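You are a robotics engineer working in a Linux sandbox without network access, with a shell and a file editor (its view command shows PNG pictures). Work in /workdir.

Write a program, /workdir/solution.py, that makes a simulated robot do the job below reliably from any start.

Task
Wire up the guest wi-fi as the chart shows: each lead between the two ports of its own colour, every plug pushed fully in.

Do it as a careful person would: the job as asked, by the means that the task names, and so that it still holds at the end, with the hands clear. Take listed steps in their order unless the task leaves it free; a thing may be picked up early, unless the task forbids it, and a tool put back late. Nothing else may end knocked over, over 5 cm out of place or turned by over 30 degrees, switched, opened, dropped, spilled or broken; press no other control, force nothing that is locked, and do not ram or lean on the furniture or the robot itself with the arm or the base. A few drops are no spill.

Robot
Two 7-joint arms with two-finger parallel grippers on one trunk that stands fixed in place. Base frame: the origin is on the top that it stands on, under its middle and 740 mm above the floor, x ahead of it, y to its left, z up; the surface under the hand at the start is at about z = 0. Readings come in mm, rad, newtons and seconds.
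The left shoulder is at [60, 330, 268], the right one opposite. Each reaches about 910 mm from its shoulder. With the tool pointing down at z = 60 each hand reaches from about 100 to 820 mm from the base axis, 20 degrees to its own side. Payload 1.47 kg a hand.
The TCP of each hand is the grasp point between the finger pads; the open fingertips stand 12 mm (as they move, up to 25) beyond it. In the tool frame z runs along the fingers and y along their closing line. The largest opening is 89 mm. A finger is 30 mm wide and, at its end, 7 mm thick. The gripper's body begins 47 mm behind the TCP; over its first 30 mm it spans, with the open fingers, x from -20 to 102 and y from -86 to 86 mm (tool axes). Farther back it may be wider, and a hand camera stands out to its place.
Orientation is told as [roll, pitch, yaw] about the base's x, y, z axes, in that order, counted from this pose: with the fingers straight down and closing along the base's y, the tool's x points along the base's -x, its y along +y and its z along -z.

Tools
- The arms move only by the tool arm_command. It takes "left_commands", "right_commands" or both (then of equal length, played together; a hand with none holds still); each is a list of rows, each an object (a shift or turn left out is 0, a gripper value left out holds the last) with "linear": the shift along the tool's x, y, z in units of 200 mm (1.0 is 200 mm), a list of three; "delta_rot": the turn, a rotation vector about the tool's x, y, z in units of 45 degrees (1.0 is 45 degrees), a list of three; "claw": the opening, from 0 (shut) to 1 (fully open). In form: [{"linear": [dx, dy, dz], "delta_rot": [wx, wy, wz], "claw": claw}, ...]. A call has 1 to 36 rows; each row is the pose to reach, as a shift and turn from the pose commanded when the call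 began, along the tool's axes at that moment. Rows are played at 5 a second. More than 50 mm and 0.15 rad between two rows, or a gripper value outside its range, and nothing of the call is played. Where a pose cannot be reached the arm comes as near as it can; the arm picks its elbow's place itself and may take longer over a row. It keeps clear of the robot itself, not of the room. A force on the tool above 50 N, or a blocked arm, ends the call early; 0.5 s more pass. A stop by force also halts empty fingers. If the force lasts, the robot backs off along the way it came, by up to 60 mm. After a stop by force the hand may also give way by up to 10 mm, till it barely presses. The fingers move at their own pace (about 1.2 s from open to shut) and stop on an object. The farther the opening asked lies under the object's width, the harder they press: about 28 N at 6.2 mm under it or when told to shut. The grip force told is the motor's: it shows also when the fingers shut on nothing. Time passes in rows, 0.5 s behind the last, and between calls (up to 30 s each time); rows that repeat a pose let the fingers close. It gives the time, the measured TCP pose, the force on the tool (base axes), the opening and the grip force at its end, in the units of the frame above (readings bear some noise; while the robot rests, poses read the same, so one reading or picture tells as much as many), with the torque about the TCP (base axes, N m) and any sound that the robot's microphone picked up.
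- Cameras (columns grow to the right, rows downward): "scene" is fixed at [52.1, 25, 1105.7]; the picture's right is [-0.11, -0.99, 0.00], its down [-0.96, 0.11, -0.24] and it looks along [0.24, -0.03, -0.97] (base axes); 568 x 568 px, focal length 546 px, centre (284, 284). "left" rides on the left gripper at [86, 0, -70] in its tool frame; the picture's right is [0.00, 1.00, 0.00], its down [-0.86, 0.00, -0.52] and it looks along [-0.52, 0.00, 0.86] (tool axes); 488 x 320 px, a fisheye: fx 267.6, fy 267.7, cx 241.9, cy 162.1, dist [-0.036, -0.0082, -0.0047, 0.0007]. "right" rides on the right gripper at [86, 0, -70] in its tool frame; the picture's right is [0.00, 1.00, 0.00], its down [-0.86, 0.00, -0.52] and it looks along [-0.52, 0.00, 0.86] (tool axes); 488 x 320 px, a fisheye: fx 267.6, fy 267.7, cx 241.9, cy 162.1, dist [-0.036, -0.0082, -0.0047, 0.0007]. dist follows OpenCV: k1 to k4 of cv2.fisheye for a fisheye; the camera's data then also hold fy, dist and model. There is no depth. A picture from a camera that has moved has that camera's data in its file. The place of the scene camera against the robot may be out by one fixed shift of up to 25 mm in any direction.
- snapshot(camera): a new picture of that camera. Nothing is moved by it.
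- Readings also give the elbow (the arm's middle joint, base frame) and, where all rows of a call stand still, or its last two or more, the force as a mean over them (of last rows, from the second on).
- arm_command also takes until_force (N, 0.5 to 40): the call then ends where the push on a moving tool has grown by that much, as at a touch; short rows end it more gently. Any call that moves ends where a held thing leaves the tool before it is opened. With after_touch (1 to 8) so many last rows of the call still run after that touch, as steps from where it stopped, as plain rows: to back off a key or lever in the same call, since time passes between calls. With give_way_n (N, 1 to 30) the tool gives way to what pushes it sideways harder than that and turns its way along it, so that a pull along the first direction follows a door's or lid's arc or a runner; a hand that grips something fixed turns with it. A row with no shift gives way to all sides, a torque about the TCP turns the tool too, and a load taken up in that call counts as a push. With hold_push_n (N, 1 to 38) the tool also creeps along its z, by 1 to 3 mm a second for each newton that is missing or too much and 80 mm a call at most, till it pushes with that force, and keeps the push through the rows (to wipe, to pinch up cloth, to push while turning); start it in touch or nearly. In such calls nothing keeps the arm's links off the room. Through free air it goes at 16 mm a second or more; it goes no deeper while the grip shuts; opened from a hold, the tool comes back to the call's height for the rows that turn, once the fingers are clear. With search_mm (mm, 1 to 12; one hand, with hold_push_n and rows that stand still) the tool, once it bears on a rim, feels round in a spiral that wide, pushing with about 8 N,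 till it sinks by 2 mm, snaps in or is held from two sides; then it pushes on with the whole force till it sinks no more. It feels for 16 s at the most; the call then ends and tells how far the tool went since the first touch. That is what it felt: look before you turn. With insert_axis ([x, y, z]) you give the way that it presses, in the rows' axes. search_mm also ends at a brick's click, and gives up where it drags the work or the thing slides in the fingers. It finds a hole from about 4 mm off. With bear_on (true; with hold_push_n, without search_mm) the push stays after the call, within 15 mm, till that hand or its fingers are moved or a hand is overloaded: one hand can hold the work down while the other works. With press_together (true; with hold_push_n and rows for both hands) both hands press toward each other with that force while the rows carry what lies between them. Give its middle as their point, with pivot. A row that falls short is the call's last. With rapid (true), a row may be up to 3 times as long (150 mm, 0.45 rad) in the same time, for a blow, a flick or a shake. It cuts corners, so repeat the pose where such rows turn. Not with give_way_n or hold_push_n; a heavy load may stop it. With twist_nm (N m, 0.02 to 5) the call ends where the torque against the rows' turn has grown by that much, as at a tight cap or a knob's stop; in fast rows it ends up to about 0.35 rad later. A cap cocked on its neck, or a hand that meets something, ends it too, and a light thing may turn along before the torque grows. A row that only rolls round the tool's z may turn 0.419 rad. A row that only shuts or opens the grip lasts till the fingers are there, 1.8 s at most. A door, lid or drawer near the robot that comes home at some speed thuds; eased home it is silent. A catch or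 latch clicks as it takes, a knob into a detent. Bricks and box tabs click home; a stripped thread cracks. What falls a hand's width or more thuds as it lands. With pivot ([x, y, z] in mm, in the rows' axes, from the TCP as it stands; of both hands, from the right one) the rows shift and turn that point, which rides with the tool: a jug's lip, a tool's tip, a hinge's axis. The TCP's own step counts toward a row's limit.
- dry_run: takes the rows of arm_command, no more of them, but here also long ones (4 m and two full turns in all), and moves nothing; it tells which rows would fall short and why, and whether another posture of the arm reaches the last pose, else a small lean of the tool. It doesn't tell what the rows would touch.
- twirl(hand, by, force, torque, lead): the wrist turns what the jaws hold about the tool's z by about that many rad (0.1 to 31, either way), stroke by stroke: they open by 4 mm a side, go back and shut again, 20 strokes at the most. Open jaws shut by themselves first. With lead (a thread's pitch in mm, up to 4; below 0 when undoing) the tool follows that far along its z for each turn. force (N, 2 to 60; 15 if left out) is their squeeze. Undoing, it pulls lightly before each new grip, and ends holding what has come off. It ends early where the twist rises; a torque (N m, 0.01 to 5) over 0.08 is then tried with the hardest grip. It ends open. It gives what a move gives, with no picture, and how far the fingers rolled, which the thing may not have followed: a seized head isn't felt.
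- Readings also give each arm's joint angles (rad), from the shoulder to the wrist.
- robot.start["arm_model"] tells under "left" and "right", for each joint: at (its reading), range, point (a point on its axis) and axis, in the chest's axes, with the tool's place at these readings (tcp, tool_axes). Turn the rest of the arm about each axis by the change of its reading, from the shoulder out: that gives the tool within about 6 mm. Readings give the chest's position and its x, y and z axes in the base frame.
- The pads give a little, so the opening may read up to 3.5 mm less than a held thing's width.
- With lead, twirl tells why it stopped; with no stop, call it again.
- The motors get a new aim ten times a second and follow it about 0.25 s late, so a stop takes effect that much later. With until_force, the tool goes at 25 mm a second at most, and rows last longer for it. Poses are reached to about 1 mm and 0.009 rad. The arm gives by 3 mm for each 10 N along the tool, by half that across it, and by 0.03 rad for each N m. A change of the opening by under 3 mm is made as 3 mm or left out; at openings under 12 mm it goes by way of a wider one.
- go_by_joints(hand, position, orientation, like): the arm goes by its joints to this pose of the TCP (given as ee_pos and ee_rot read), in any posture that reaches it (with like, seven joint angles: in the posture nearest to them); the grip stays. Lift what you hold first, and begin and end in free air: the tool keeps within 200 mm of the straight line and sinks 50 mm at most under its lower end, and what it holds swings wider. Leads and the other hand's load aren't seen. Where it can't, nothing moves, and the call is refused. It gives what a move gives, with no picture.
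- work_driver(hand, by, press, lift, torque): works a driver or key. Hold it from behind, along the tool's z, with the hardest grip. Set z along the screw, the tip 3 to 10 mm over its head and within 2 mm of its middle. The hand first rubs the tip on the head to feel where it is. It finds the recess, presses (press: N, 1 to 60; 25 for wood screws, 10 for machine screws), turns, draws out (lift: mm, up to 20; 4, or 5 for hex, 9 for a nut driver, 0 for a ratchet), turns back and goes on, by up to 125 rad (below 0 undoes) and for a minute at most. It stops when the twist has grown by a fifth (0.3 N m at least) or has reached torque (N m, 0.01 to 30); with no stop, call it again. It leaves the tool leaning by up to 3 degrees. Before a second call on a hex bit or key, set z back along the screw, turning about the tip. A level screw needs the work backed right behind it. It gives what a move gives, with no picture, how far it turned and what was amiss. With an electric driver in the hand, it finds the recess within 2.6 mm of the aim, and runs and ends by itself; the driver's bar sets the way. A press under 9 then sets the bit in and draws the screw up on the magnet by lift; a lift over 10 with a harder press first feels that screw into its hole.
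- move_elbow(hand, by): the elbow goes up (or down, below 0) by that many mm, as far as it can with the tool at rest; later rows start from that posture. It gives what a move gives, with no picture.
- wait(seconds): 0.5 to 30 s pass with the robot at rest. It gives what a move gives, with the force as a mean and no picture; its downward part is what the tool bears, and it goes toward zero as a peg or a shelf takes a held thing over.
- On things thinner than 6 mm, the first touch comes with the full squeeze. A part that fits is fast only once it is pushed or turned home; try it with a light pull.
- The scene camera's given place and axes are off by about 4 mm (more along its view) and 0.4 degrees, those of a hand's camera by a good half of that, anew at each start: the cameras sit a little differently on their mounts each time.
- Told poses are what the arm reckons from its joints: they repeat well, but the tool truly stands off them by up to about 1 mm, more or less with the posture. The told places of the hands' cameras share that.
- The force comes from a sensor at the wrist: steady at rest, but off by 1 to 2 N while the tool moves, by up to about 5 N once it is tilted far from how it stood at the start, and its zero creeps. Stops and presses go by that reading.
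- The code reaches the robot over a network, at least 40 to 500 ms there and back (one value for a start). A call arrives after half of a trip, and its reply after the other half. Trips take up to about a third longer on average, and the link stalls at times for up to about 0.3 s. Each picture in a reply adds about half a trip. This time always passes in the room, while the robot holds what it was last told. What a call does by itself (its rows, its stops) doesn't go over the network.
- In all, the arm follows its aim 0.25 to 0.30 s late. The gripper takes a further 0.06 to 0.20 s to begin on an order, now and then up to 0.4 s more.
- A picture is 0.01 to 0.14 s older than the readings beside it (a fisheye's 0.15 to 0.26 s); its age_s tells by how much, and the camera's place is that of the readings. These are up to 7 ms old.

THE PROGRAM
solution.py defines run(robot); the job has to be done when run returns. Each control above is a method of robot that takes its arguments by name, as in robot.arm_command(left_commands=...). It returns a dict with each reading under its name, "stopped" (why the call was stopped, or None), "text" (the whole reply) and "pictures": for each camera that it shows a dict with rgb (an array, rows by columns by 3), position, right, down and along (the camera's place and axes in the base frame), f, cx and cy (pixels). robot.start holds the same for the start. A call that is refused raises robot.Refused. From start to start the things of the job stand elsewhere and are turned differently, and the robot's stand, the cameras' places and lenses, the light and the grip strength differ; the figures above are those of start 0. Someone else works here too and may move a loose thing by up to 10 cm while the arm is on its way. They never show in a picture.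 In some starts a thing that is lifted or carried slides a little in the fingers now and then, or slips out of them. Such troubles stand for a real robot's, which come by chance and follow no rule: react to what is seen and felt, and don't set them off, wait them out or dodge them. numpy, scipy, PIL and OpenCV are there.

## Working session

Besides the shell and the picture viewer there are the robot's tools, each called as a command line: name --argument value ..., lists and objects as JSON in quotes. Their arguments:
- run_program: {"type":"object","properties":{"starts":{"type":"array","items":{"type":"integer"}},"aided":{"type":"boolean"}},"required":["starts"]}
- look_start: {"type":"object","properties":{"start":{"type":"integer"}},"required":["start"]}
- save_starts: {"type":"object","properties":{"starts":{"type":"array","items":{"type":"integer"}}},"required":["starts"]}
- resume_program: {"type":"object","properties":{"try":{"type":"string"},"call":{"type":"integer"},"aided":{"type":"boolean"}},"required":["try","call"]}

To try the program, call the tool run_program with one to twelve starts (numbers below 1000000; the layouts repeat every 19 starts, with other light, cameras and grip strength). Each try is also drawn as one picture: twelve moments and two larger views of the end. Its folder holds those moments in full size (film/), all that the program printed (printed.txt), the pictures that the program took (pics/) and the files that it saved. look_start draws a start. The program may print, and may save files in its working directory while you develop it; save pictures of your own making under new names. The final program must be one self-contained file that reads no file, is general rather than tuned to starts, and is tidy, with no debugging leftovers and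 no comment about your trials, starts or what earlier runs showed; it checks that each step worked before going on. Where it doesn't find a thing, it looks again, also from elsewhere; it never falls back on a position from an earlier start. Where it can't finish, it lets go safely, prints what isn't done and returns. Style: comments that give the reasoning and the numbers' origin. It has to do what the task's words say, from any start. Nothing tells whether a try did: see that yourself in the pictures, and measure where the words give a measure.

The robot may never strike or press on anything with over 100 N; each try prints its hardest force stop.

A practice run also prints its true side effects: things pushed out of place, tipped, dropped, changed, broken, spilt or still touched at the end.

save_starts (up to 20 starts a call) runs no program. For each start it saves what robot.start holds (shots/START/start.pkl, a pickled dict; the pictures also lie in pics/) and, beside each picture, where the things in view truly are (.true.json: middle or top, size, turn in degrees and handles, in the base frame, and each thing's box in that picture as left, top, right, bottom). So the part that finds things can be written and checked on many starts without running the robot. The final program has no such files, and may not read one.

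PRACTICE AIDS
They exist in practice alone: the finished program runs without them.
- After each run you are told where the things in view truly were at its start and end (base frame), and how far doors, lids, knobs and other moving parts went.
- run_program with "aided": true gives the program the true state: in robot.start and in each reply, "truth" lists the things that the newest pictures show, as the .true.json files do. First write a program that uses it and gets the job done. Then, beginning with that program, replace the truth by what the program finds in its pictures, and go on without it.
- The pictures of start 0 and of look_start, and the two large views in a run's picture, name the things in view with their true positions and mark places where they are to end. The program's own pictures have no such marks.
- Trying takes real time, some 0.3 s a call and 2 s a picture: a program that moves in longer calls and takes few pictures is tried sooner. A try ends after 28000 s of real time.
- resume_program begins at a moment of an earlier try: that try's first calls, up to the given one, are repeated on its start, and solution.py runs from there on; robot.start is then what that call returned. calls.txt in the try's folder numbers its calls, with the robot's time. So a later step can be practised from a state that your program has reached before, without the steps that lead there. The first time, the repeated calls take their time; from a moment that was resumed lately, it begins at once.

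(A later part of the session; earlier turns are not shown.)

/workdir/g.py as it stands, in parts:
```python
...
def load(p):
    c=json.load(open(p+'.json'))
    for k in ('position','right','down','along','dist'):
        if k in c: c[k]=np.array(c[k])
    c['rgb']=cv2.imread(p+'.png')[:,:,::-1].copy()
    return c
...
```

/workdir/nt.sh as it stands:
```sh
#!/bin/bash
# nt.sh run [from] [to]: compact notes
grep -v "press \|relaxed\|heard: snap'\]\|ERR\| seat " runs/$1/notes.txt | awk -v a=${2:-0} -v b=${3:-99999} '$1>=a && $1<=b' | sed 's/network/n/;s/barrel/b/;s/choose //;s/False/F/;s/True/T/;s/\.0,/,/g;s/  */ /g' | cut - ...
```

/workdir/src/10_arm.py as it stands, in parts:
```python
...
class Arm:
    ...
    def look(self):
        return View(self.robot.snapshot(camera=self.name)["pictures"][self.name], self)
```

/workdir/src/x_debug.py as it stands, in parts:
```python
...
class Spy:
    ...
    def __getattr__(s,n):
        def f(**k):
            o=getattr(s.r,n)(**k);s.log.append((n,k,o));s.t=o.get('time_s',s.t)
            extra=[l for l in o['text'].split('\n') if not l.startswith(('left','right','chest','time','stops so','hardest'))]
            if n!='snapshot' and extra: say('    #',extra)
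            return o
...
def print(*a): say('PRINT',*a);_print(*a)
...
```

```bash
cd /workdir && dmesg 2>/dev/null | tail -3; W=150 ./nt.sh 010_start8 0 270; W=150 ./nt.sh 010_start9 0 260
```

```text
34 51 ports [('g', 414.7, 379.7, 49.3, 3), ('g', 414.6, 479.7, 49.4, 2), ('y', 414.5, 199.6, 49.2, 4), ('y', 414.6, 299.6, 49.2, 3), ('b', 414.4, -35.
45 80 search [('b', 345, -35, 0.9), ('r', 350, -89, 0.92), ('r', 318, 68, 0.87), ('w', 281, -233, 0.8), ('y', 353, 255, 0.8), ('b', 377, 102, 0.95), (
45 80 0.4s left blue n [377. 102.] yaw -12 sc 0.95 (21, 1.3, 0, F) open 28.0 gc 0.0 cost 1.0 plan 2.2 IN 125 
48 86 0.3s left blue n [378. 101.] yaw -13 sc 1.00 (21, 1.3, 0, F) open 28.0 gc 0.0 cost -1.2 plan 0.0 IN 125 fresh
51 92 picked w 15.2 dz -0.2
65 111 0.4s left blue n [343. -34.] yaw -12 sc 0.98 (21, 1.3, 0, F) open 28.0 gc 0.0 cost 0.9 plan 0.0 IN -35 
67 114 0.2s left blue n [345. -35.] yaw -12 sc 1.00 (21, 1.3, 0, F) open 28.0 gc 0.0 cost -0.7 plan 0.0 IN -35 fresh
70 120 picked w 14.7 dz 0.3
85 140 0.5s left yellow n [352. 255.] yaw 28 sc 0.81 (21, 1.3, 0, F) open 28.0 gc 0.0 cost 1.2 plan 0.0 IN 200 
87 144 0.2s left yellow n [354. 256.] yaw 27 sc 0.78 (21, 1.3, 0, F) open 28.0 gc 0.0 cost -0.2 plan 0.0 IN 200 fresh
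90 150 picked w 15.2 dz -0.6
103 168 0.3s left green n [351. 408.] yaw -30 sc 0.96 (21, 1.3, 0, F) open 28.0 gc 0.0 cost 1.4 plan 3.4 IN 480 
106 177 0.2s left green n [352. 408.] yaw -31 sc 0.98 (21, 1.3, 0, F) open 28.0 gc 0.0 cost -1.0 plan 0.0 IN 480 fresh
109 183 picked w 15.2 dz -0.0
122 201 0.5s right red b [346. -89.] yaw 6 sc 0.83 (21, 1.3, 0, F) open 17.5 gc 0.8 cost 2.5 plan 2.3 IN -195 
125 207 0.2s right red b [350. -88.] yaw 11 sc 0.98 (21, 1.3, 0, F) open 25.0 gc 0.0 cost -1.0 plan 0.0 IN -195 fresh
128 214 picked w 12.1 dz -0.1
140 231 0.4s left red b [320. 65.] yaw 33 sc 0.95 (21, 1.3, 0, T) open 25.0 gc 0.0 cost 1.3 plan 1.7 IN 55 
145 238 0.1s left red b [319. 65.] yaw 34 sc 0.96 (21, 1.3, 0, T) open 25.0 gc 0.0 cost -0.7 plan 0.0 IN 55 fresh
148 245 picked w 12.1 dz -0.3
163 271 0.4s left yellow n [298. 367.] yaw 46 sc 0.86 (21, 1.3, 0, T) open 28.0 gc 0.0 cost 2.5 plan 4.5 IN 300 
166 275 0.2s right white usb-a [ 280. -234.] yaw 12 sc 0.99 (21, 1.3, 0, T) open 30.0 gc 0.0 cost 2.8 plan 7.2 IN -275 
169 281 0.2s right white usb-a [ 281. -232.] yaw 14 sc 0.99 (21, 1.3, 0, T) open 30.0 gc 0.0 cost 1.4 plan 7.8 IN -275 fresh
172 288 picked w 16.7 dz -0.0
184 305 0.5s left green n [279. 296.] yaw -54 sc 0.95 (3, 1.3, 0, F) open 28.0 gc 5.0 cost 8.0 plan 6.2 MOVE 
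188 311 0.3s left yellow n [299. 368.] yaw 42 sc 0.65 (21, 1.3, 0, T) open 28.0 gc 0.0 cost 3.4 plan 5.0 IN 300 
192 317 0.3s left yellow n [296. 368.] yaw 43 sc 0.67 (21, 4.8, 0, T) open 28.0 gc 3.0 cost 5.5 plan 7.5 IN 300 fresh
195 324 picked w 15.2 dz 0.2
208 342 4.0s right white usb-c [ 297. -130.] yaw 28 sc 0.70 (3, 4.8, 0, T) open 26.0 gc 8.5 cost 14.5 plan 1.2 MOVE 
211 349 3.8s right white usb-c [ 293. -132.] yaw 32 sc 0.74 (3, 4.8, 0, T) open 26.0 gc 13.9 cost 17.9 plan 0.0 MOVE fresh
214 359 picked w 12.8 dz 0.3
215 363 # ['stopped in row 11 (right hand): the force on the tool passed its limit at 54 N (the readings are from after the stop); the commanded pose 
215 363 PRINT white plug: it slipped out of the fingers
217 367 # ["stopped in row 2 (right hand): the force on the tool changed by as much as was asked; the commanded pose now lies on the row's line, as fa
222 373 4.2s right white usb-c [ 280. -151.] yaw 38 sc 0.83 (3, 4.8, 0, T) open 26.0 gc 8.0 cost 14.2 plan 4.3 MOVE 
225 381 0.9s right white usb-c [ 282. -150.] yaw 35 sc 0.92 (21, 4.8, 0, T) open 26.0 gc 3.0 cost 4.2 plan 0.0 IN -95 
227 384 0.1s right white usb-c [ 282. -150.] yaw 37 sc 0.91 (21, 4.8, 0, T) open 26.0 gc 6.7 cost 6.5 plan 0.0 IN -95 fresh
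230 390 picked w 12.8 dz 1.5
244 410 choose: none 0.0s
257 435 search []
257 435 choose: none 0.0s
269 455 search [('r', 402, -38, 0.52)]
269 455 choose: none 0.0s
269 455 choose: none 0.0s
31 33 ports [('g', 412.6, 280.1, 49.3, 4), ('g', 412, 379.4, 49.3, 3), ('y', 412.8, 200.3, 49.2, 4), ('y', 413.1, 100.6, 49.6, 4), ('b', 413.6, -134, 
41 56 search [('y', 264, 36, 0.69), ('b', 300, -25, 0.77), ('r', 380, -264, 0.96), ('r', 312, -118, 0.91), ('w', 347, -195, 0.97), ('w', 285, -312, 0.
41 56 0.3s left green n [331. 450.] yaw -5 sc 0.98 (21, 1.3, 0, F) open 28.0 gc 0.0 cost 0.6 plan 0.0 IN 379 
43 62 0.2s left green n [330. 451.] yaw -6 sc 0.98 (21, 1.3, 0, F) open 28.0 gc 0.0 cost -0.9 plan 0.0 IN 379 fresh
46 69 picked w 15.1 dz -0.2
58 85 0.5s right white usb-c [ 347. -195.] yaw -27 sc 0.97 (21, 1.3, 0, F) open 26.0 gc 0.0 cost 1.4 plan 3.3 IN -194 
61 94 0.2s right white usb-c [ 347. -197.] yaw -29 sc 1.00 (21, 1.3, 0, F) open 26.0 gc 0.0 cost -1.0 plan 0.0 IN -194 fresh
64 100 picked w 12.7 dz 0.2
76 116 0.7s left green n [316. 331.] yaw 2 sc 0.98 (21, 1.3, 0, T) open 28.0 gc 0.0 cost 1.6 plan 3.8 IN 280 
79 123 0.2s left green n [318. 331.] yaw 4 sc 0.98 (21, 1.3, 0, T) open 28.0 gc 0.0 cost -0.8 plan 0.0 IN 280 fresh
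82 130 picked w 15.1 dz -0.3
96 149 0.4s left blue n [326. 108.] yaw -12 sc 0.95 (21, 1.3, 0, F) open 28.0 gc 0.0 cost 1.3 plan 2.1 IN 26 
99 154 0.2s left blue n [325. 109.] yaw -10 sc 1.00 (21, 1.3, 0, F) open 28.0 gc 0.0 cost -0.9 plan 0.0 IN 26 fresh
102 161 picked w 14.8 dz -0.0
115 179 0.4s left yellow n [263. 32.] yaw 16 sc 0.87 (21, 1.3, 0, F) open 28.0 gc 0.0 cost 1.5 plan 0.0 IN 101 
117 182 0.2s left yellow n [266. 32.] yaw 16 sc 0.81 (21, 1.3, 0, F) open 28.0 gc 0.0 cost 0.2 plan 0.0 IN 101 fresh
120 188 picked w 15.1 dz 0.2
133 206 0.4s right blue n [296. -28.] yaw 2 sc 0.96 (21, 1.3, 0, F) open 28.0 gc 0.0 cost 2.8 plan 0.0 IN -134 
137 212 0.3s right blue n [299. -28.] yaw 5 sc 0.99 (21, 1.3, 0, F) open 28.0 gc 0.0 cost 1.2 plan 0.0 IN -134 fresh
140 219 picked w 15.1 dz 1.0
152 236 0.4s left yellow n [223. 193.] yaw 73 sc 0.81 (21, 1.3, 0, F) open 28.0 gc 0.0 cost 3.5 plan 5.9 IN 200 
155 240 0.4s left yellow n [224. 193.] yaw 71 sc 0.82 (21, 1.3, 0, F) open 28.0 gc 0.0 cost 2.4 plan 7.6 IN 200 fresh
158 247 picked w 15.1 dz -0.7
174 269 0.6s right red b [ 380. -265.] yaw 23 sc 0.94 (21, 1.3, 0, F) open 25.0 gc 0.0 cost 5.9 plan 4.4 MOVE 
177 278 0.3s right red b [ 380. -264.] yaw 24 sc 0.67 (21, 1.3, 0, F) open 25.0 gc 0.5 cost 4.9 plan 0.0 MOVE fresh
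180 285 picked w 12.0 dz -0.1
186 299 0.2s right red b [ 317. -255.] yaw 18 sc 0.92 (21, 1.3, 0, T) open 25.0 gc 0.0 cost 2.5 plan 0.0 IN -294 
188 301 0.1s right red b [ 318. -255.] yaw 19 sc 0.83 (21, 1.3, 0, T) open 25.0 gc 0.0 cost 1.3 plan 0.0 IN -294 fresh
191 308 picked w 12.0 dz -0.0
204 326 0.9s right white usb-c [ 282. -311.] yaw -29 sc 0.96 (21, 4.8, 0.25, T) open 26.0 gc 7.2 cost 9.6 plan 0.0 MOVE 
206 329 2.8s right white usb-a [ 290. -313.] yaw -28 sc 0.75 (21, 1.3, 0.25, T) open 30.0 gc 4.2 cost 5.9 plan 0.0 MOVE fresh
209 338 picked w 17.2 dz 0.2
215 348 0.2s right red b [ 311. -121.] yaw 25 sc 0.89 (21, 1.3, 0, T) open 25.0 gc 0.0 cost 1.1 plan 0.0 IN -44 
218 352 0.3s right white usb-a [ 274. -381.] yaw -40 sc 0.97 (21, 1.3, 0.25, F) open 30.0 gc 4.2 cost 6.2 plan 2.4 MOVE 
222 359 0.2s right red b [ 312. -121.] yaw 25 sc 0.73 (21, 1.3, 0, T) open 25.0 gc 0.0 cost 1.8 plan 0.0 IN -44 
224 364 0.2s right white usb-a [ 276. -382.] yaw -38 sc 1.00 (21, 1.3, 0.25, F) open 30.0 gc 4.2 cost 5.5 plan 0.0 MOVE 
226 369 0.2s right red b [ 312. -121.] yaw 26 sc 0.72 (21, 1.3, 0, T) open 25.0 gc 0.0 cost 1.8 plan 0.0 IN -44 
228 374 0.2s right white usb-a [ 276. -382.] yaw -39 sc 1.00 (21, 1.3, 0.25, F) open 30.0 gc 4.2 cost 5.5 plan 0.0 MOVE 
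230 378 0.2s right red b [ 313. -121.] yaw 25 sc 0.71 (21, 1.3, 0, T) open 25.0 gc 0.0 cost 1.8 plan 0.0 IN -44 
232 383 0.2s right white usb-a [ 276. -382.] yaw -38 sc 1.00 (21, 1.3, 0.25, F) open 30.0 gc 4.2 cost 5.5 plan 0.0 MOVE 
234 388 0.2s right red b [ 312. -121.] yaw 25 sc 0.72 (21, 1.3, 0, T) open 25.0 gc 0.0 cost 1.8 plan 0.0 IN -44 
236 393 0.2s right white usb-a [ 276. -381.] yaw -38 sc 1.00 (21, 1.3, 0.25, F) open 30.0 gc 4.2 cost 5.5 plan 0.0 MOVE 
238 397 0.2s right red b [ 312. -120.] yaw 26 sc 0.71 (21, 1.3, 0, T) open 25.0 gc 0.0 cost 1.8 plan 0.0 IN -44 
240 402 0.3s right white usb-a [ 276. -381.] yaw -38 sc 1.00 (21, 1.3, 0.25, F) open 30.0 gc 4.2 cost 5.5 plan 0.0 MOVE 
242 407 0.2s right red b [ 312. -121.] yaw 25 sc 0.72 (21, 1.3, 0, T) open 25.0 gc 0.5 cost 2.3 plan 0.0 IN -44 
244 412 0.3s right white usb-a [ 276. -381.] yaw -38 sc 1.00 (21, 1.3, 0.25, F) open 30.0 gc 4.2 cost 5.5 plan 0.0 MOVE 
246 416 0.2s right red b [ 312. -120.] yaw 25 sc 0.73 (21, 1.3, 0, T) open 25.0 gc 0.0 cost 1.8 plan 0.0 IN -44 
248 421 0.3s right white usb-a [ 276. -382.] yaw -37 sc 1.00 (21, 1.3, 0.25, F) open 30.0 gc 4.2 cost 5.5 plan 0.0 MOVE 
250 426 0.2s right red b [ 311. -121.] yaw 25 sc 0.72 (21, 1.3, 0, T) open 25.0 gc 0.0 cost 1.8 plan 0.0 IN -44 
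252 431 0.3s right white usb-a [ 275. -381.] yaw -38 sc 1.00 (21, 1.3, 0.25, F) open 30.0 gc 4.2 cost 5.5 plan 0.0 MOVE 
254 436 0.2s right red b [ 312. -121.] yaw 25 sc 0.72 (21, 1.3, 0, T) open 25.0 gc 0.0 cost 1.8 plan 0.0 IN -44 
256 440 0.3s right white usb-a [ 276. -381.] yaw -38 sc 1.00 (21, 1.3, 0.25, F) open 30.0 gc 4.2 cost 5.5 plan 0.0 MOVE 
258 445 0.2s right red b [ 313. -121.] yaw 25 sc 0.71 (21, 1.3, 0, T) open 25.0 gc 0.0 cost 1.8 plan 0.0 IN -44 
260 450 0.3s right white usb-a [ 276. -381.] yaw -38 sc 1.00 (21, 1.3, 0.25, F) open 30.0 gc 4.2 cost 5.5 plan 0.0 MOVE 
```

View /workdir/runs/010_start8/film.png

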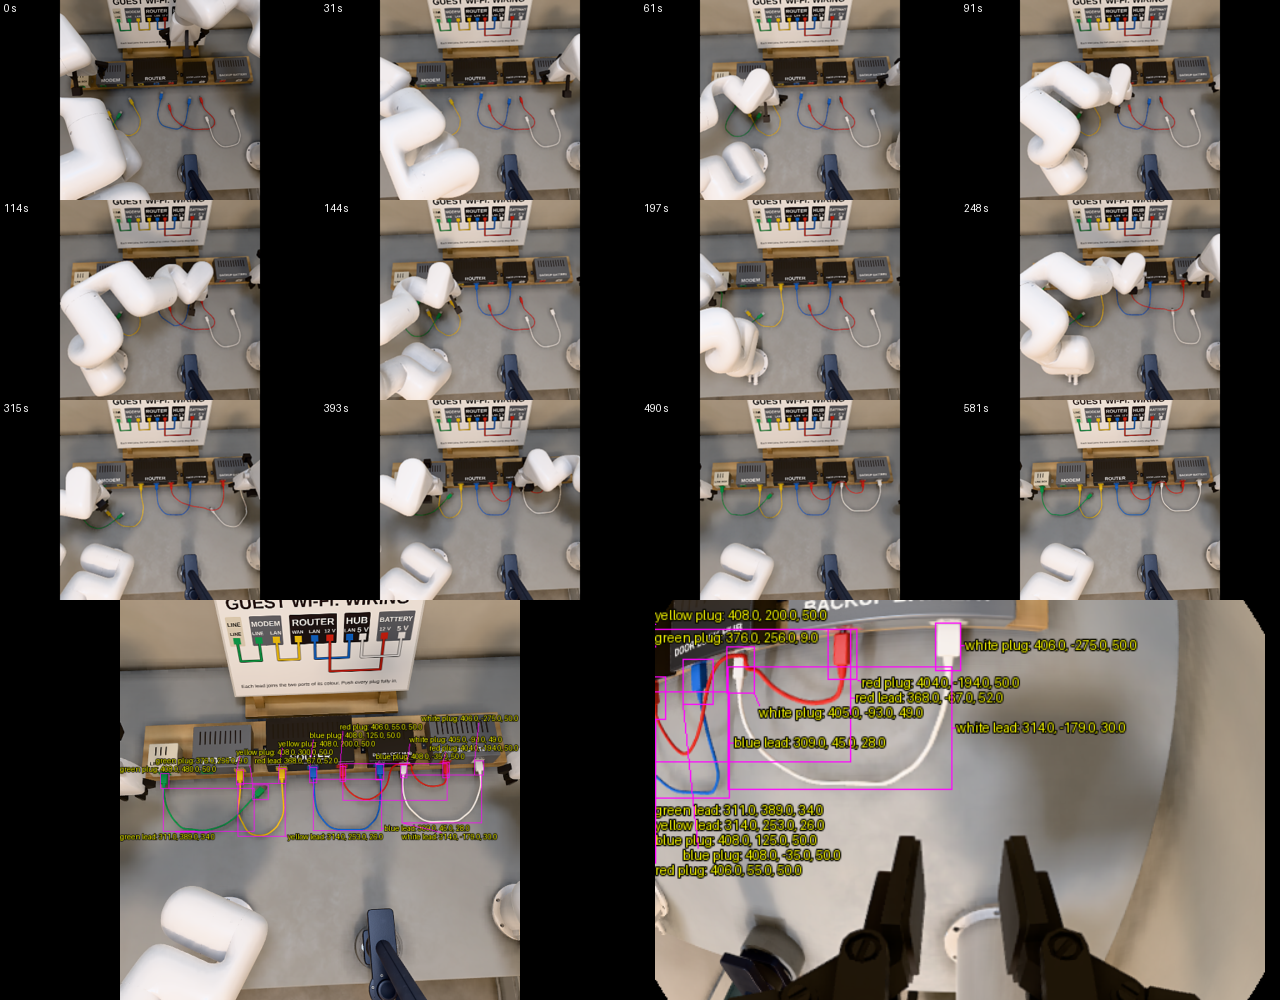

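```bash
cd /workdir && cat > sn.py <<'E'
# sn.py run out cols scale k1 k2 ...: montage of snapshots at/after these call numbers, and truth of loose plugs
import pickle,sys,numpy as np,cv2
L=pickle.load(open(f'runs/{sys.argv[1]}/log.pkl','rb'));cols=int(sys.argv[3]);sc=float(sys.argv[4]);T=[]
for k in map(int,sys.argv[5:]):
    while L[k][0]!='snapshot':k+=1
    im=list(L[k][2]['pictures'].values())[0]['rgb']
    if im.ndim==1: im=cv2.imdecode(im,1)
    im=cv2.resize(im[...,::-1],None,fx=sc,fy=sc,interpolation=cv2.INTER_CUBIC)
    cv2.putText(im,str(k),(30,25),0,.7,(255,0,255),2);T.append(im)
    print(k,[(t['name'][0],*map(int,t['centre']),int((t['yaw']+270)%360-180),t.get('tilt')) for t in L[k][2].get('truth') or [] if 'plug' in t['name'] and not(t['centre'][0]>400 and t['centre'][2]>45)])
while len(T)%cols:T.append(T[0]*0)
cv2.imwrite('view/'+sys.argv[2]+'.png',np.vstack([np.hstack(T[i:i+cols]) for i in range(0,len(T),cols)]))
E
python3 sn.py 010_start8 a 3 1 166 192 208 211 222 227 244 250 262
```

```text
166 [('g', 278, 300, 7, -52, 87), ('y', 294, 365, 7, 42, 90), ('w', 280, -140, 5, 0, 90), ('w', 274, -235, 5, 13, 90)]
192 [('g', 278, 300, 7, -52, 87), ('y', 294, 365, 7, 42, 90), ('w', 286, -136, 5, 32, 90)]
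208 [('g', 376, 256, 9, -40, 74), ('w', 286, -136, 5, 32, 90)]
211 [('g', 376, 256, 9, -40, 74), ('w', 286, -136, 5, 32, 90)]
222 [('g', 376, 256, 9, -40, 74), ('w', 276, -155, 5, 36, 90)]
227 [('g', 376, 256, 9, -40, 74), ('w', 276, -155, 5, 36, 90)]
244 [('g', 376, 256, 9, -40, 74)]
251 [('g', 376, 256, 9, -40, 74)]
263 [('g', 376, 256, 9, -40, 74)]
```

View /workdir/view/a.png

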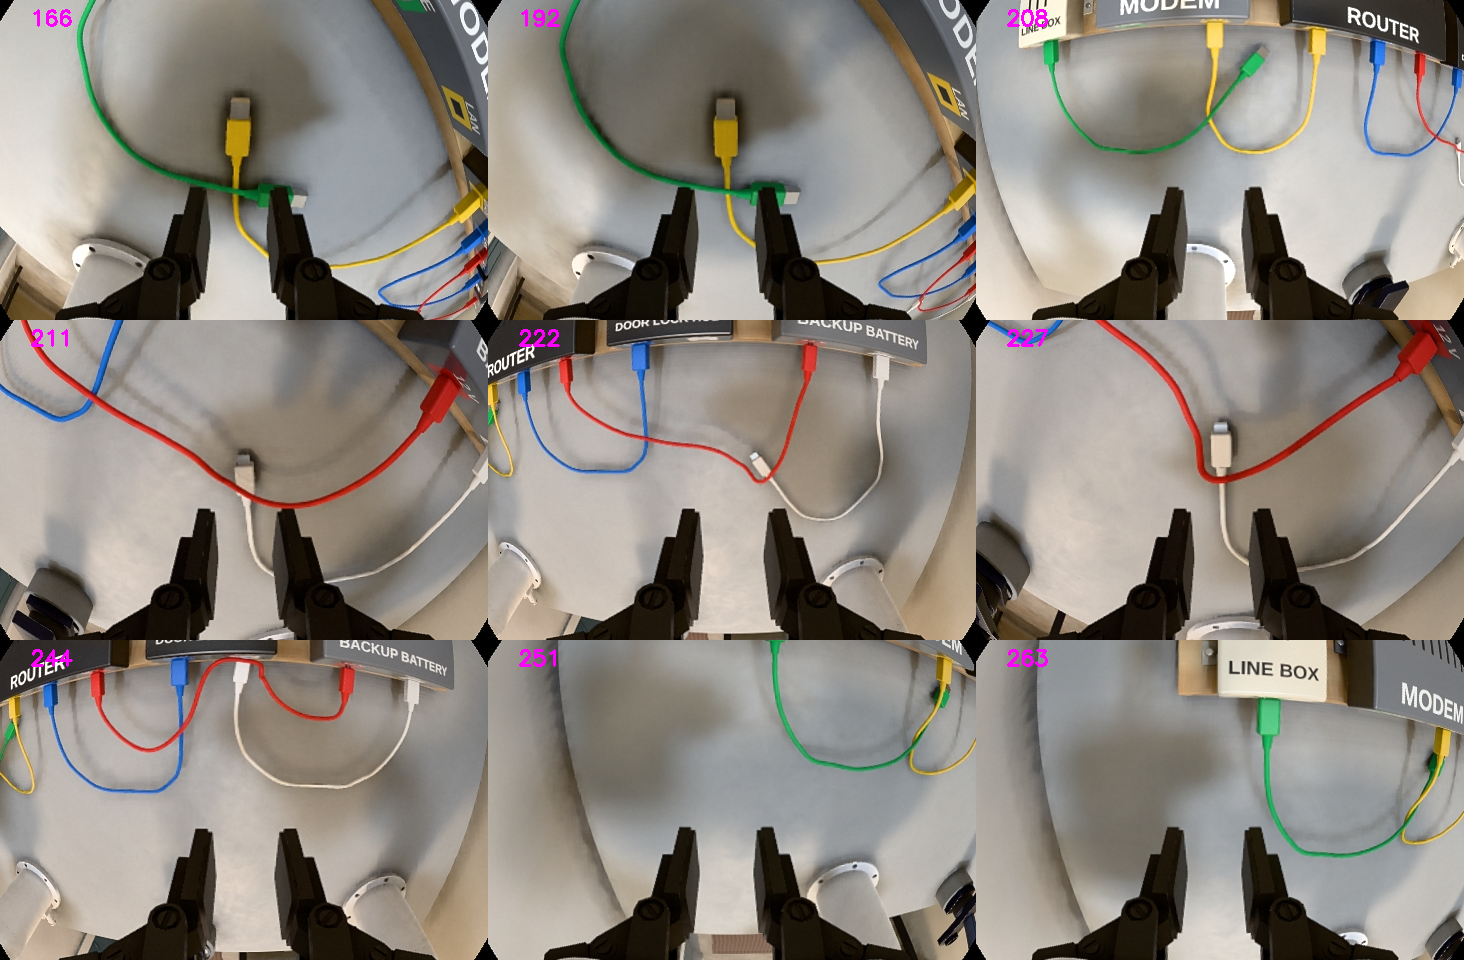

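```bash
cd /workdir && wc -l src/*.py && cat src/00_head.py src/10_arm.py
```

```text
    7 src/00_head.py
  296 src/10_arm.py
  113 src/20_see.py
  128 src/30_ports.py
  140 src/40_plugs.py
   84 src/50_grasp.py
  430 src/60_job.py
   57 src/x_debug.py
   50 src/x_survey.py
 1305 total
from collections import namedtuple

import cv2
import numpy as np
from scipy.optimize import least_squares
from scipy.spatial.transform import Rotation

# ----------------------------------------------------------------------------- arms

DOWN = np.diag([-1.0, 1.0, -1.0])   # tool axes with the fingers straight down
FULL_OPENING = 89.0
FINGER = 7.0          # thickness of a fingertip
# Shoulder, elbow and wrist housings, as the scene camera shows them: drums of 48 mm
# radius that reach 105 mm outward and 60 mm inward along their joint's axis.
DRUM_RADIUS, DRUM_OUT, DRUM_IN = 48.0, 105.0, 60.0
# Corners of the gripper's body with its camera (tool axes).
HAND_CORNERS = np.array([(x, y, z) for x, y in ((-25, -86), (-25, 86), (105, -30), (105, 30))
                         for z in (-47, -110)], float)
HIGH = 170.0          # TCP height for changes of posture, which may sag by 50 mm
CHART = 520.0         # up to here the hand stays clear of the chart behind the boxes
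WALL_MARGIN = 8.0     # on top of the drums, whose real corners are rounded
# Near a joint's limit the controller swings the elbow to get away from it; only the
# elbow joint itself, which that would not relieve, may be used almost to its end.
JOINT_MARGINS = np.array([0.2, 0.2, 0.2, 0.05, 0.2, 0.2, 0.2])


def reach(opening):
    """How far the fingertips stand beyond the TCP: they swing on links of about 55 mm."""
    return 25.0 - 13.0 * (max(opening - 5.0, 0.0) / 84.0) ** 2


def turn(vector):
    return cv2.Rodrigues(np.asarray(vector, float))[0]


def turn_between(first, second):
    """Rotation vector (base axes) that takes one orientation to the other."""
    return Rotation.from_matrix(second @ np.swapaxes(first, -1, -2)).as_rotvec()


def wrap(angle):
    return (angle + np.pi) % (2 * np.pi) - np.pi


def heading(yaw):
    return np.array([np.cos(yaw), np.sin(yaw), 0.0])


def attitude(yaw, pitch=0.0, roll=0.0):
    """Tool axes; a positive pitch leans the wrist ahead, so the camera looks more steeply."""
    return Rotation.from_euler("xyz", [roll, pitch, yaw]).as_matrix() @ DOWN


def pose(point, yaw=0.0, pitch=0.0, roll=0.0):
    return np.array(point, float), attitude(yaw, pitch, roll)


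def raised(goal, height=HIGH):
    return np.array([*goal[0][:2], max(goal[0][2], height)]), goal[1]


def near(first, second, distance, angle):
    return (np.linalg.norm(first[0] - second[0]) < distance
            and np.linalg.norm(turn_between(first[1], second[1])) < angle)


def between(first, second, step, angle):
    """Evenly spaced poses after `first` up to `second`."""
    shift, swing = second[0] - first[0], turn_between(first[1], second[1])
    count = int(max(1, np.ceil(np.linalg.norm(shift) / step), np.ceil(np.linalg.norm(swing) / angle)))
    return [(first[0] + shift * k / count, turn(swing * k / count) @ first[1])
            for k in range(1, count + 1)]


class Trouble(Exception):
    """A step did not work; the caller looks again and tries anew."""


class Arm:
    """One arm: its readings, a model of its joints, and moves that keep it off the walls.

    The controller follows rows with the least joint motion, so the same rule run on
    the model tells beforehand where the elbow will be.
    """

    def __init__(self, robot, name):
        self.robot, self.name = robot, name
        self.side = 1.0 if name == "left" else -1.0
        model = robot.start["arm_model"][name]
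        chest = np.array(robot.start["chest axes"]).T
        origin = np.array(robot.start["chest position"])
        self.zero = np.array(model["at"])
        self.limits = np.array(model["range"])
        self.points = np.array(model["point"]) @ chest.T + origin
        axes = np.array(model["axis"]) @ chest.T
        self.axes = axes / np.linalg.norm(axes, axis=1, keepdims=True)
        self.tool = (chest @ model["tcp"] + origin, chest @ np.array(model["tool_axes"]).T)
        self.shoulder = self.points[0]
        self.read(robot.start)
        self.aim = self.pose
        self.wall = 0.0
        self.mount = np.zeros(6)    # the camera's shift and turn on its mount, in its own axes

    def read(self, reply):
        self.snapped = "snap" in reply["text"]
        self.joints = np.array(reply[self.name + "_joint angles"])
        self.pose = (np.array(reply[self.name + "_ee_pos"]),
                     Rotation.from_euler("xyz", reply[self.name + "_ee_rot"]).as_matrix() @ DOWN)
        self.width = reply[self.name + "_width"]
        self.force = np.array(reply.get(self.name + "_mean force", reply[self.name + "_wrist_force"]))

    # ---- the model; every method takes a whole batch of postures

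    def chain(self, joints):
        """Tool place, tool axes, joint points and joint axes."""
        rotation = np.tile(np.eye(3), (len(joints), 1, 1))
        shift = np.zeros((len(joints), 3))
        points, axes = [], []
        for k in range(7):
            points.append(rotation @ self.points[k] + shift)
            axes.append(rotation @ self.axes[k])
            step = Rotation.from_rotvec(axes[k] * (joints[:, k:k + 1] - self.zero[k])).as_matrix()
            rotation = step @ rotation
            shift = np.einsum("nij,nj->ni", step, shift - points[k]) + points[k]
        return (rotation @ self.tool[0] + shift, rotation @ self.tool[1],
                np.stack(points, 1), np.stack(axes, 1))

    def toward(self, joints, goal):
        """One least-motion step to a pose; also tells how far off it was (mm)."""
        place, tool, points, axes = self.chain(joints)
        lever = 200.0   # makes radians comparable with millimetres
        jacobian = np.concatenate([np.cross(axes, place[:, None] - points), axes * lever], 2)
        miss = np.concatenate([goal[0] - place, turn_between(tool, goal[1]) * lever], 1)
        normal = np.swapaxes(jacobian, 1, 2) @ jacobian + np.eye(6)
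        step = (jacobian @ np.linalg.solve(normal, miss[..., None]))[..., 0]
        step /= np.maximum(1.0, np.abs(step).max(1, keepdims=True) / 0.5)
        return joints + step, np.linalg.norm(miss, axis=1)

    def outreach(self, joints):
        """How far the arm stands out toward its own wall."""
        place, tool, points, axes = self.chain(joints)
        y, lean = self.side * points[..., 1], axes[..., 1]
        drums = y + np.maximum(DRUM_OUT * lean, -DRUM_IN * lean) \
            + DRUM_RADIUS * np.sqrt(np.maximum(0.0, 1 - lean ** 2))
        hand = self.side * (place[:, 1:2] + tool[:, 1] @ HAND_CORNERS.T)
        return np.concatenate([drums[:, 1::2], y[:, 2:3] + DRUM_IN, hand], 1).max(1)

    def self_clearance(self, joints):
        """Room between hand or wrist and the arm's own shoulder and column.

        Without it the controller swings the elbow aside on its own, perhaps into the wall.
        """
        place, tool, points, axes = self.chain(joints)
        hand = place[:, None] + HAND_CORNERS @ np.swapaxes(tool, 1, 2)
        wrist = points[:, 5:6] + self.side * axes[:, 5:6] * np.array([[-DRUM_IN], [20.0], [DRUM_OUT]])
        offsets = np.concatenate([hand, wrist], 1) - self.shoulder
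        along = np.clip((offsets * axes[:, 1:2]).sum(2, keepdims=True), -DRUM_OUT, DRUM_OUT)
        drum = np.linalg.norm(offsets - along * axes[:, 1:2], axis=2)
        column = np.linalg.norm(np.maximum(offsets, (-np.inf, -np.inf, 0.0)), axis=2)
        needed = [88.0] * len(HAND_CORNERS) + [120.0] * 3
        return (np.minimum(drum, column) - needed).min(1)

    def slack(self, joints):
        """Room to spare, in mm or its like; below zero the posture is not allowed."""
        points = self.chain(joints)[2]
        free = np.minimum(joints - self.limits[:, 0], self.limits[:, 1] - joints) - JOINT_MARGINS
        wall = self.wall - WALL_MARGIN - self.outreach(joints)
        # Such a swing is about 100 mm; far from the wall it does no harm, so the hand may come closer.
        own = self.self_clearance(joints) + np.clip((wall - 110.0) / 2, 0.0, 15.0)
        # The elbow stays up and away from the camera mast, the wrist short of the chart.
        return np.minimum.reduce([wall, own, free.min(1) * 300, (self.side * points[:, 2:4, 1]).min(1) - 150.0,
                                  points[:, 3, 2] - 400.0, CHART - points[:, 5, 0]])

    def follow(self, joints, start, path):
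        """End postures after straight moves through `path`, and the least slack on the way."""
        least = np.full(len(joints), np.inf)
        for goal in path:
            for between_pose in between(start, goal, 25.0, 0.12):
                joints, _ = self.toward(joints, between_pose)
                least = np.minimum(least, self.slack(joints))
            joints, miss = self.toward(joints, goal)
            least[miss > 6.0] = -np.inf
            start = goal
        return joints, least

    def postures(self, goal):
        """Elbow-up postures that reach a pose, spread over the elbow's swing."""
        offset = goal[0] - self.shoulder
        bearing = -self.side * np.arctan2(offset[1], offset[0])
        joints = np.array([(bearing + twist + swing, lean, -twist, 2.6, 0.0, 0.8, 0.0)
                           for twist in np.linspace(-1.5, 1.5, 11) for lean in (-0.8, -0.3, 0.3)
                           for swing in (-0.3, 0.3)])
        tool = self.chain(joints)[1]
        spin = np.einsum("nij,j->ni", np.swapaxes(tool, 1, 2), goal[1][:, 0])
        joints[:, 6] = self.side * np.arctan2(spin[:, 1], spin[:, 0])
        for _ in range(12):
            joints, miss = self.toward(joints, goal)
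        joints[:, 0::2] = wrap(joints[:, 0::2])
        return joints[(miss < 1.0) & (np.abs(joints[:, [0, 2, 4]]).max(1) < 2.3) & (self.slack(joints) > 0)]

    def plan(self, path):
        """How to run through `path` with room to spare: (cost, posture to take above path[0]).

        The posture is None where plain rows from here will do; the plan is None where
        nothing will.
        """
        least = self.follow(self.joints[None], self.aim, path)[1][0]
        if least > 12.0:
            return 0.0, None
        options = self.postures(raised(path[0]))
        if len(options):
            spare = np.minimum(self.follow(options, raised(path[0]), path)[1], self.slack(options))
            # On its way there by joints the arm must clear the wall, the boxes and the chart.
            start = self.follow(self.joints[None], self.aim, [raised(self.aim)])[0]
            for share in np.linspace(0.1, 0.9, 9):
                joints = start + share * (options - start)
                place = self.chain(joints)[0]
                spare = np.minimum(spare, self.wall - self.outreach(joints))
                spare[(place[:, 2] < HIGH - 40.0) | (place[:, 0] > CHART)] = -np.inf
            cost = 1.0 + 0.5 * np.abs(options - start).max(1) + np.maximum(0.0, 25.0 - spare) / 5
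            cost[spare <= (least + 5.0 if least > 0 else 0.0)] = np.inf
            best = int(np.argmin(cost))
            if cost[best] < (3.0 + (12.0 - least) / 2 if least > 0 else np.inf):
                return cost[best], options[best]
        return (3.0 + (12.0 - least) / 2, None) if least > 0 else None

    # ---- moves

    def rows(self, path, opening=None, step=40.0, hold=0):
        start, rows = self.aim, []
        for goal in path:
            for place, tool in between(start, goal, step, 0.13):
                rows.append({"linear": (self.aim[1].T @ (place - self.aim[0]) / 200).tolist(),
                             "delta_rot": (self.aim[1].T @ turn_between(self.aim[1], tool)
                                           / (np.pi / 4)).tolist()})
            start = goal
        if opening is not None:
            for row in rows:
                row["claw"] = opening / FULL_OPENING
        return rows + rows[-1:] * hold

    def move(self, *path, opening=None, step=40.0, hold=0, **options):
        """Straight moves through the poses of `path`; tells whether the call ran to its end."""
        rows = self.rows(path, opening, step, hold)
        if len(rows) > 36:
            way = [self.aim, *path]
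            fine = [p for a, b in zip(way, way[1:]) for p in between(a, b, step + 0.01, 0.131)]
            return (self.move(*fine[:30], opening=opening, step=step + 0.1, **options)
                    and self.move(*fine[30:], opening=opening, step=step + 0.1, hold=hold, **options))
        reply = self.robot.arm_command(**{self.name + "_commands": rows}, **options)
        self.read(reply)
        done = not reply["stopped"] and "approached as far as" not in reply["text"]
        self.aim = path[-1] if done and "hold_push_n" not in options else self.pose
        return done

    def grip(self, opening):
        self.move(self.aim, opening=opening)

    def check_way(self, path):
        if self.follow(self.joints[None], self.aim, path)[1][0] < -WALL_MARGIN:
            raise Trouble("the %s arm took another posture than planned" % self.name)

    def begin(self, path, plan, opening=None):
        """Go to the first pose of a planned path, in the posture that the plan asks for."""
        if plan[1] is not None:
            if self.aim[0][2] < HIGH - 5.0:
                self.move(raised(self.aim))
            place, tool = raised(path[0])
            angles = Rotation.from_matrix(tool @ DOWN).as_euler("xyz")
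            try:
                self.read(self.robot.go_by_joints(hand=self.name, position=place.tolist(),
                                                  orientation=angles.tolist(), like=plan[1].tolist()))
            except self.robot.Refused as refusal:
                raise Trouble("the %s arm cannot change its posture: %s" % (self.name, refusal))
            self.aim = self.pose
            self.check_way(path)
        # The last row is repeated so that the arm is at rest for a picture.
        if not self.move(path[0], opening=opening, hold=1):
            raise Trouble("the %s arm did not get to its place" % self.name)
        if not near(self.aim, self.pose, 2.0, 0.02):
            # A push may have left the commanded pose elsewhere; in free air the reading is right.
            self.aim = self.pose
            self.move(path[0], hold=1)
        if opening is not None and abs(opening - self.width) > 4.0:
            self.grip(opening)

    def go(self, *choices, opening=None):
        """Go to one of several poses; earlier ones are better, and so are easier ones."""
        plans = []
        for rank, goal in enumerate(choices):
            plan = self.plan([goal])
            if plan is not None:
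                swing = np.linalg.norm(turn_between(self.aim[1], goal[1]))
                plans.append((plan[0] + rank + 2.0 * (swing > 2.0), goal, plan))
            if plans and min(cost for cost, _, _ in plans) <= rank + 1:
                break
        if not plans:
            raise Trouble("the %s arm has no room for this move" % self.name)
        _, goal, plan = min(plans, key=lambda entry: entry[0])
        self.begin([goal], plan, opening)

    def look(self):
        return View(self.robot.snapshot(camera=self.name)["pictures"][self.name], self)
```

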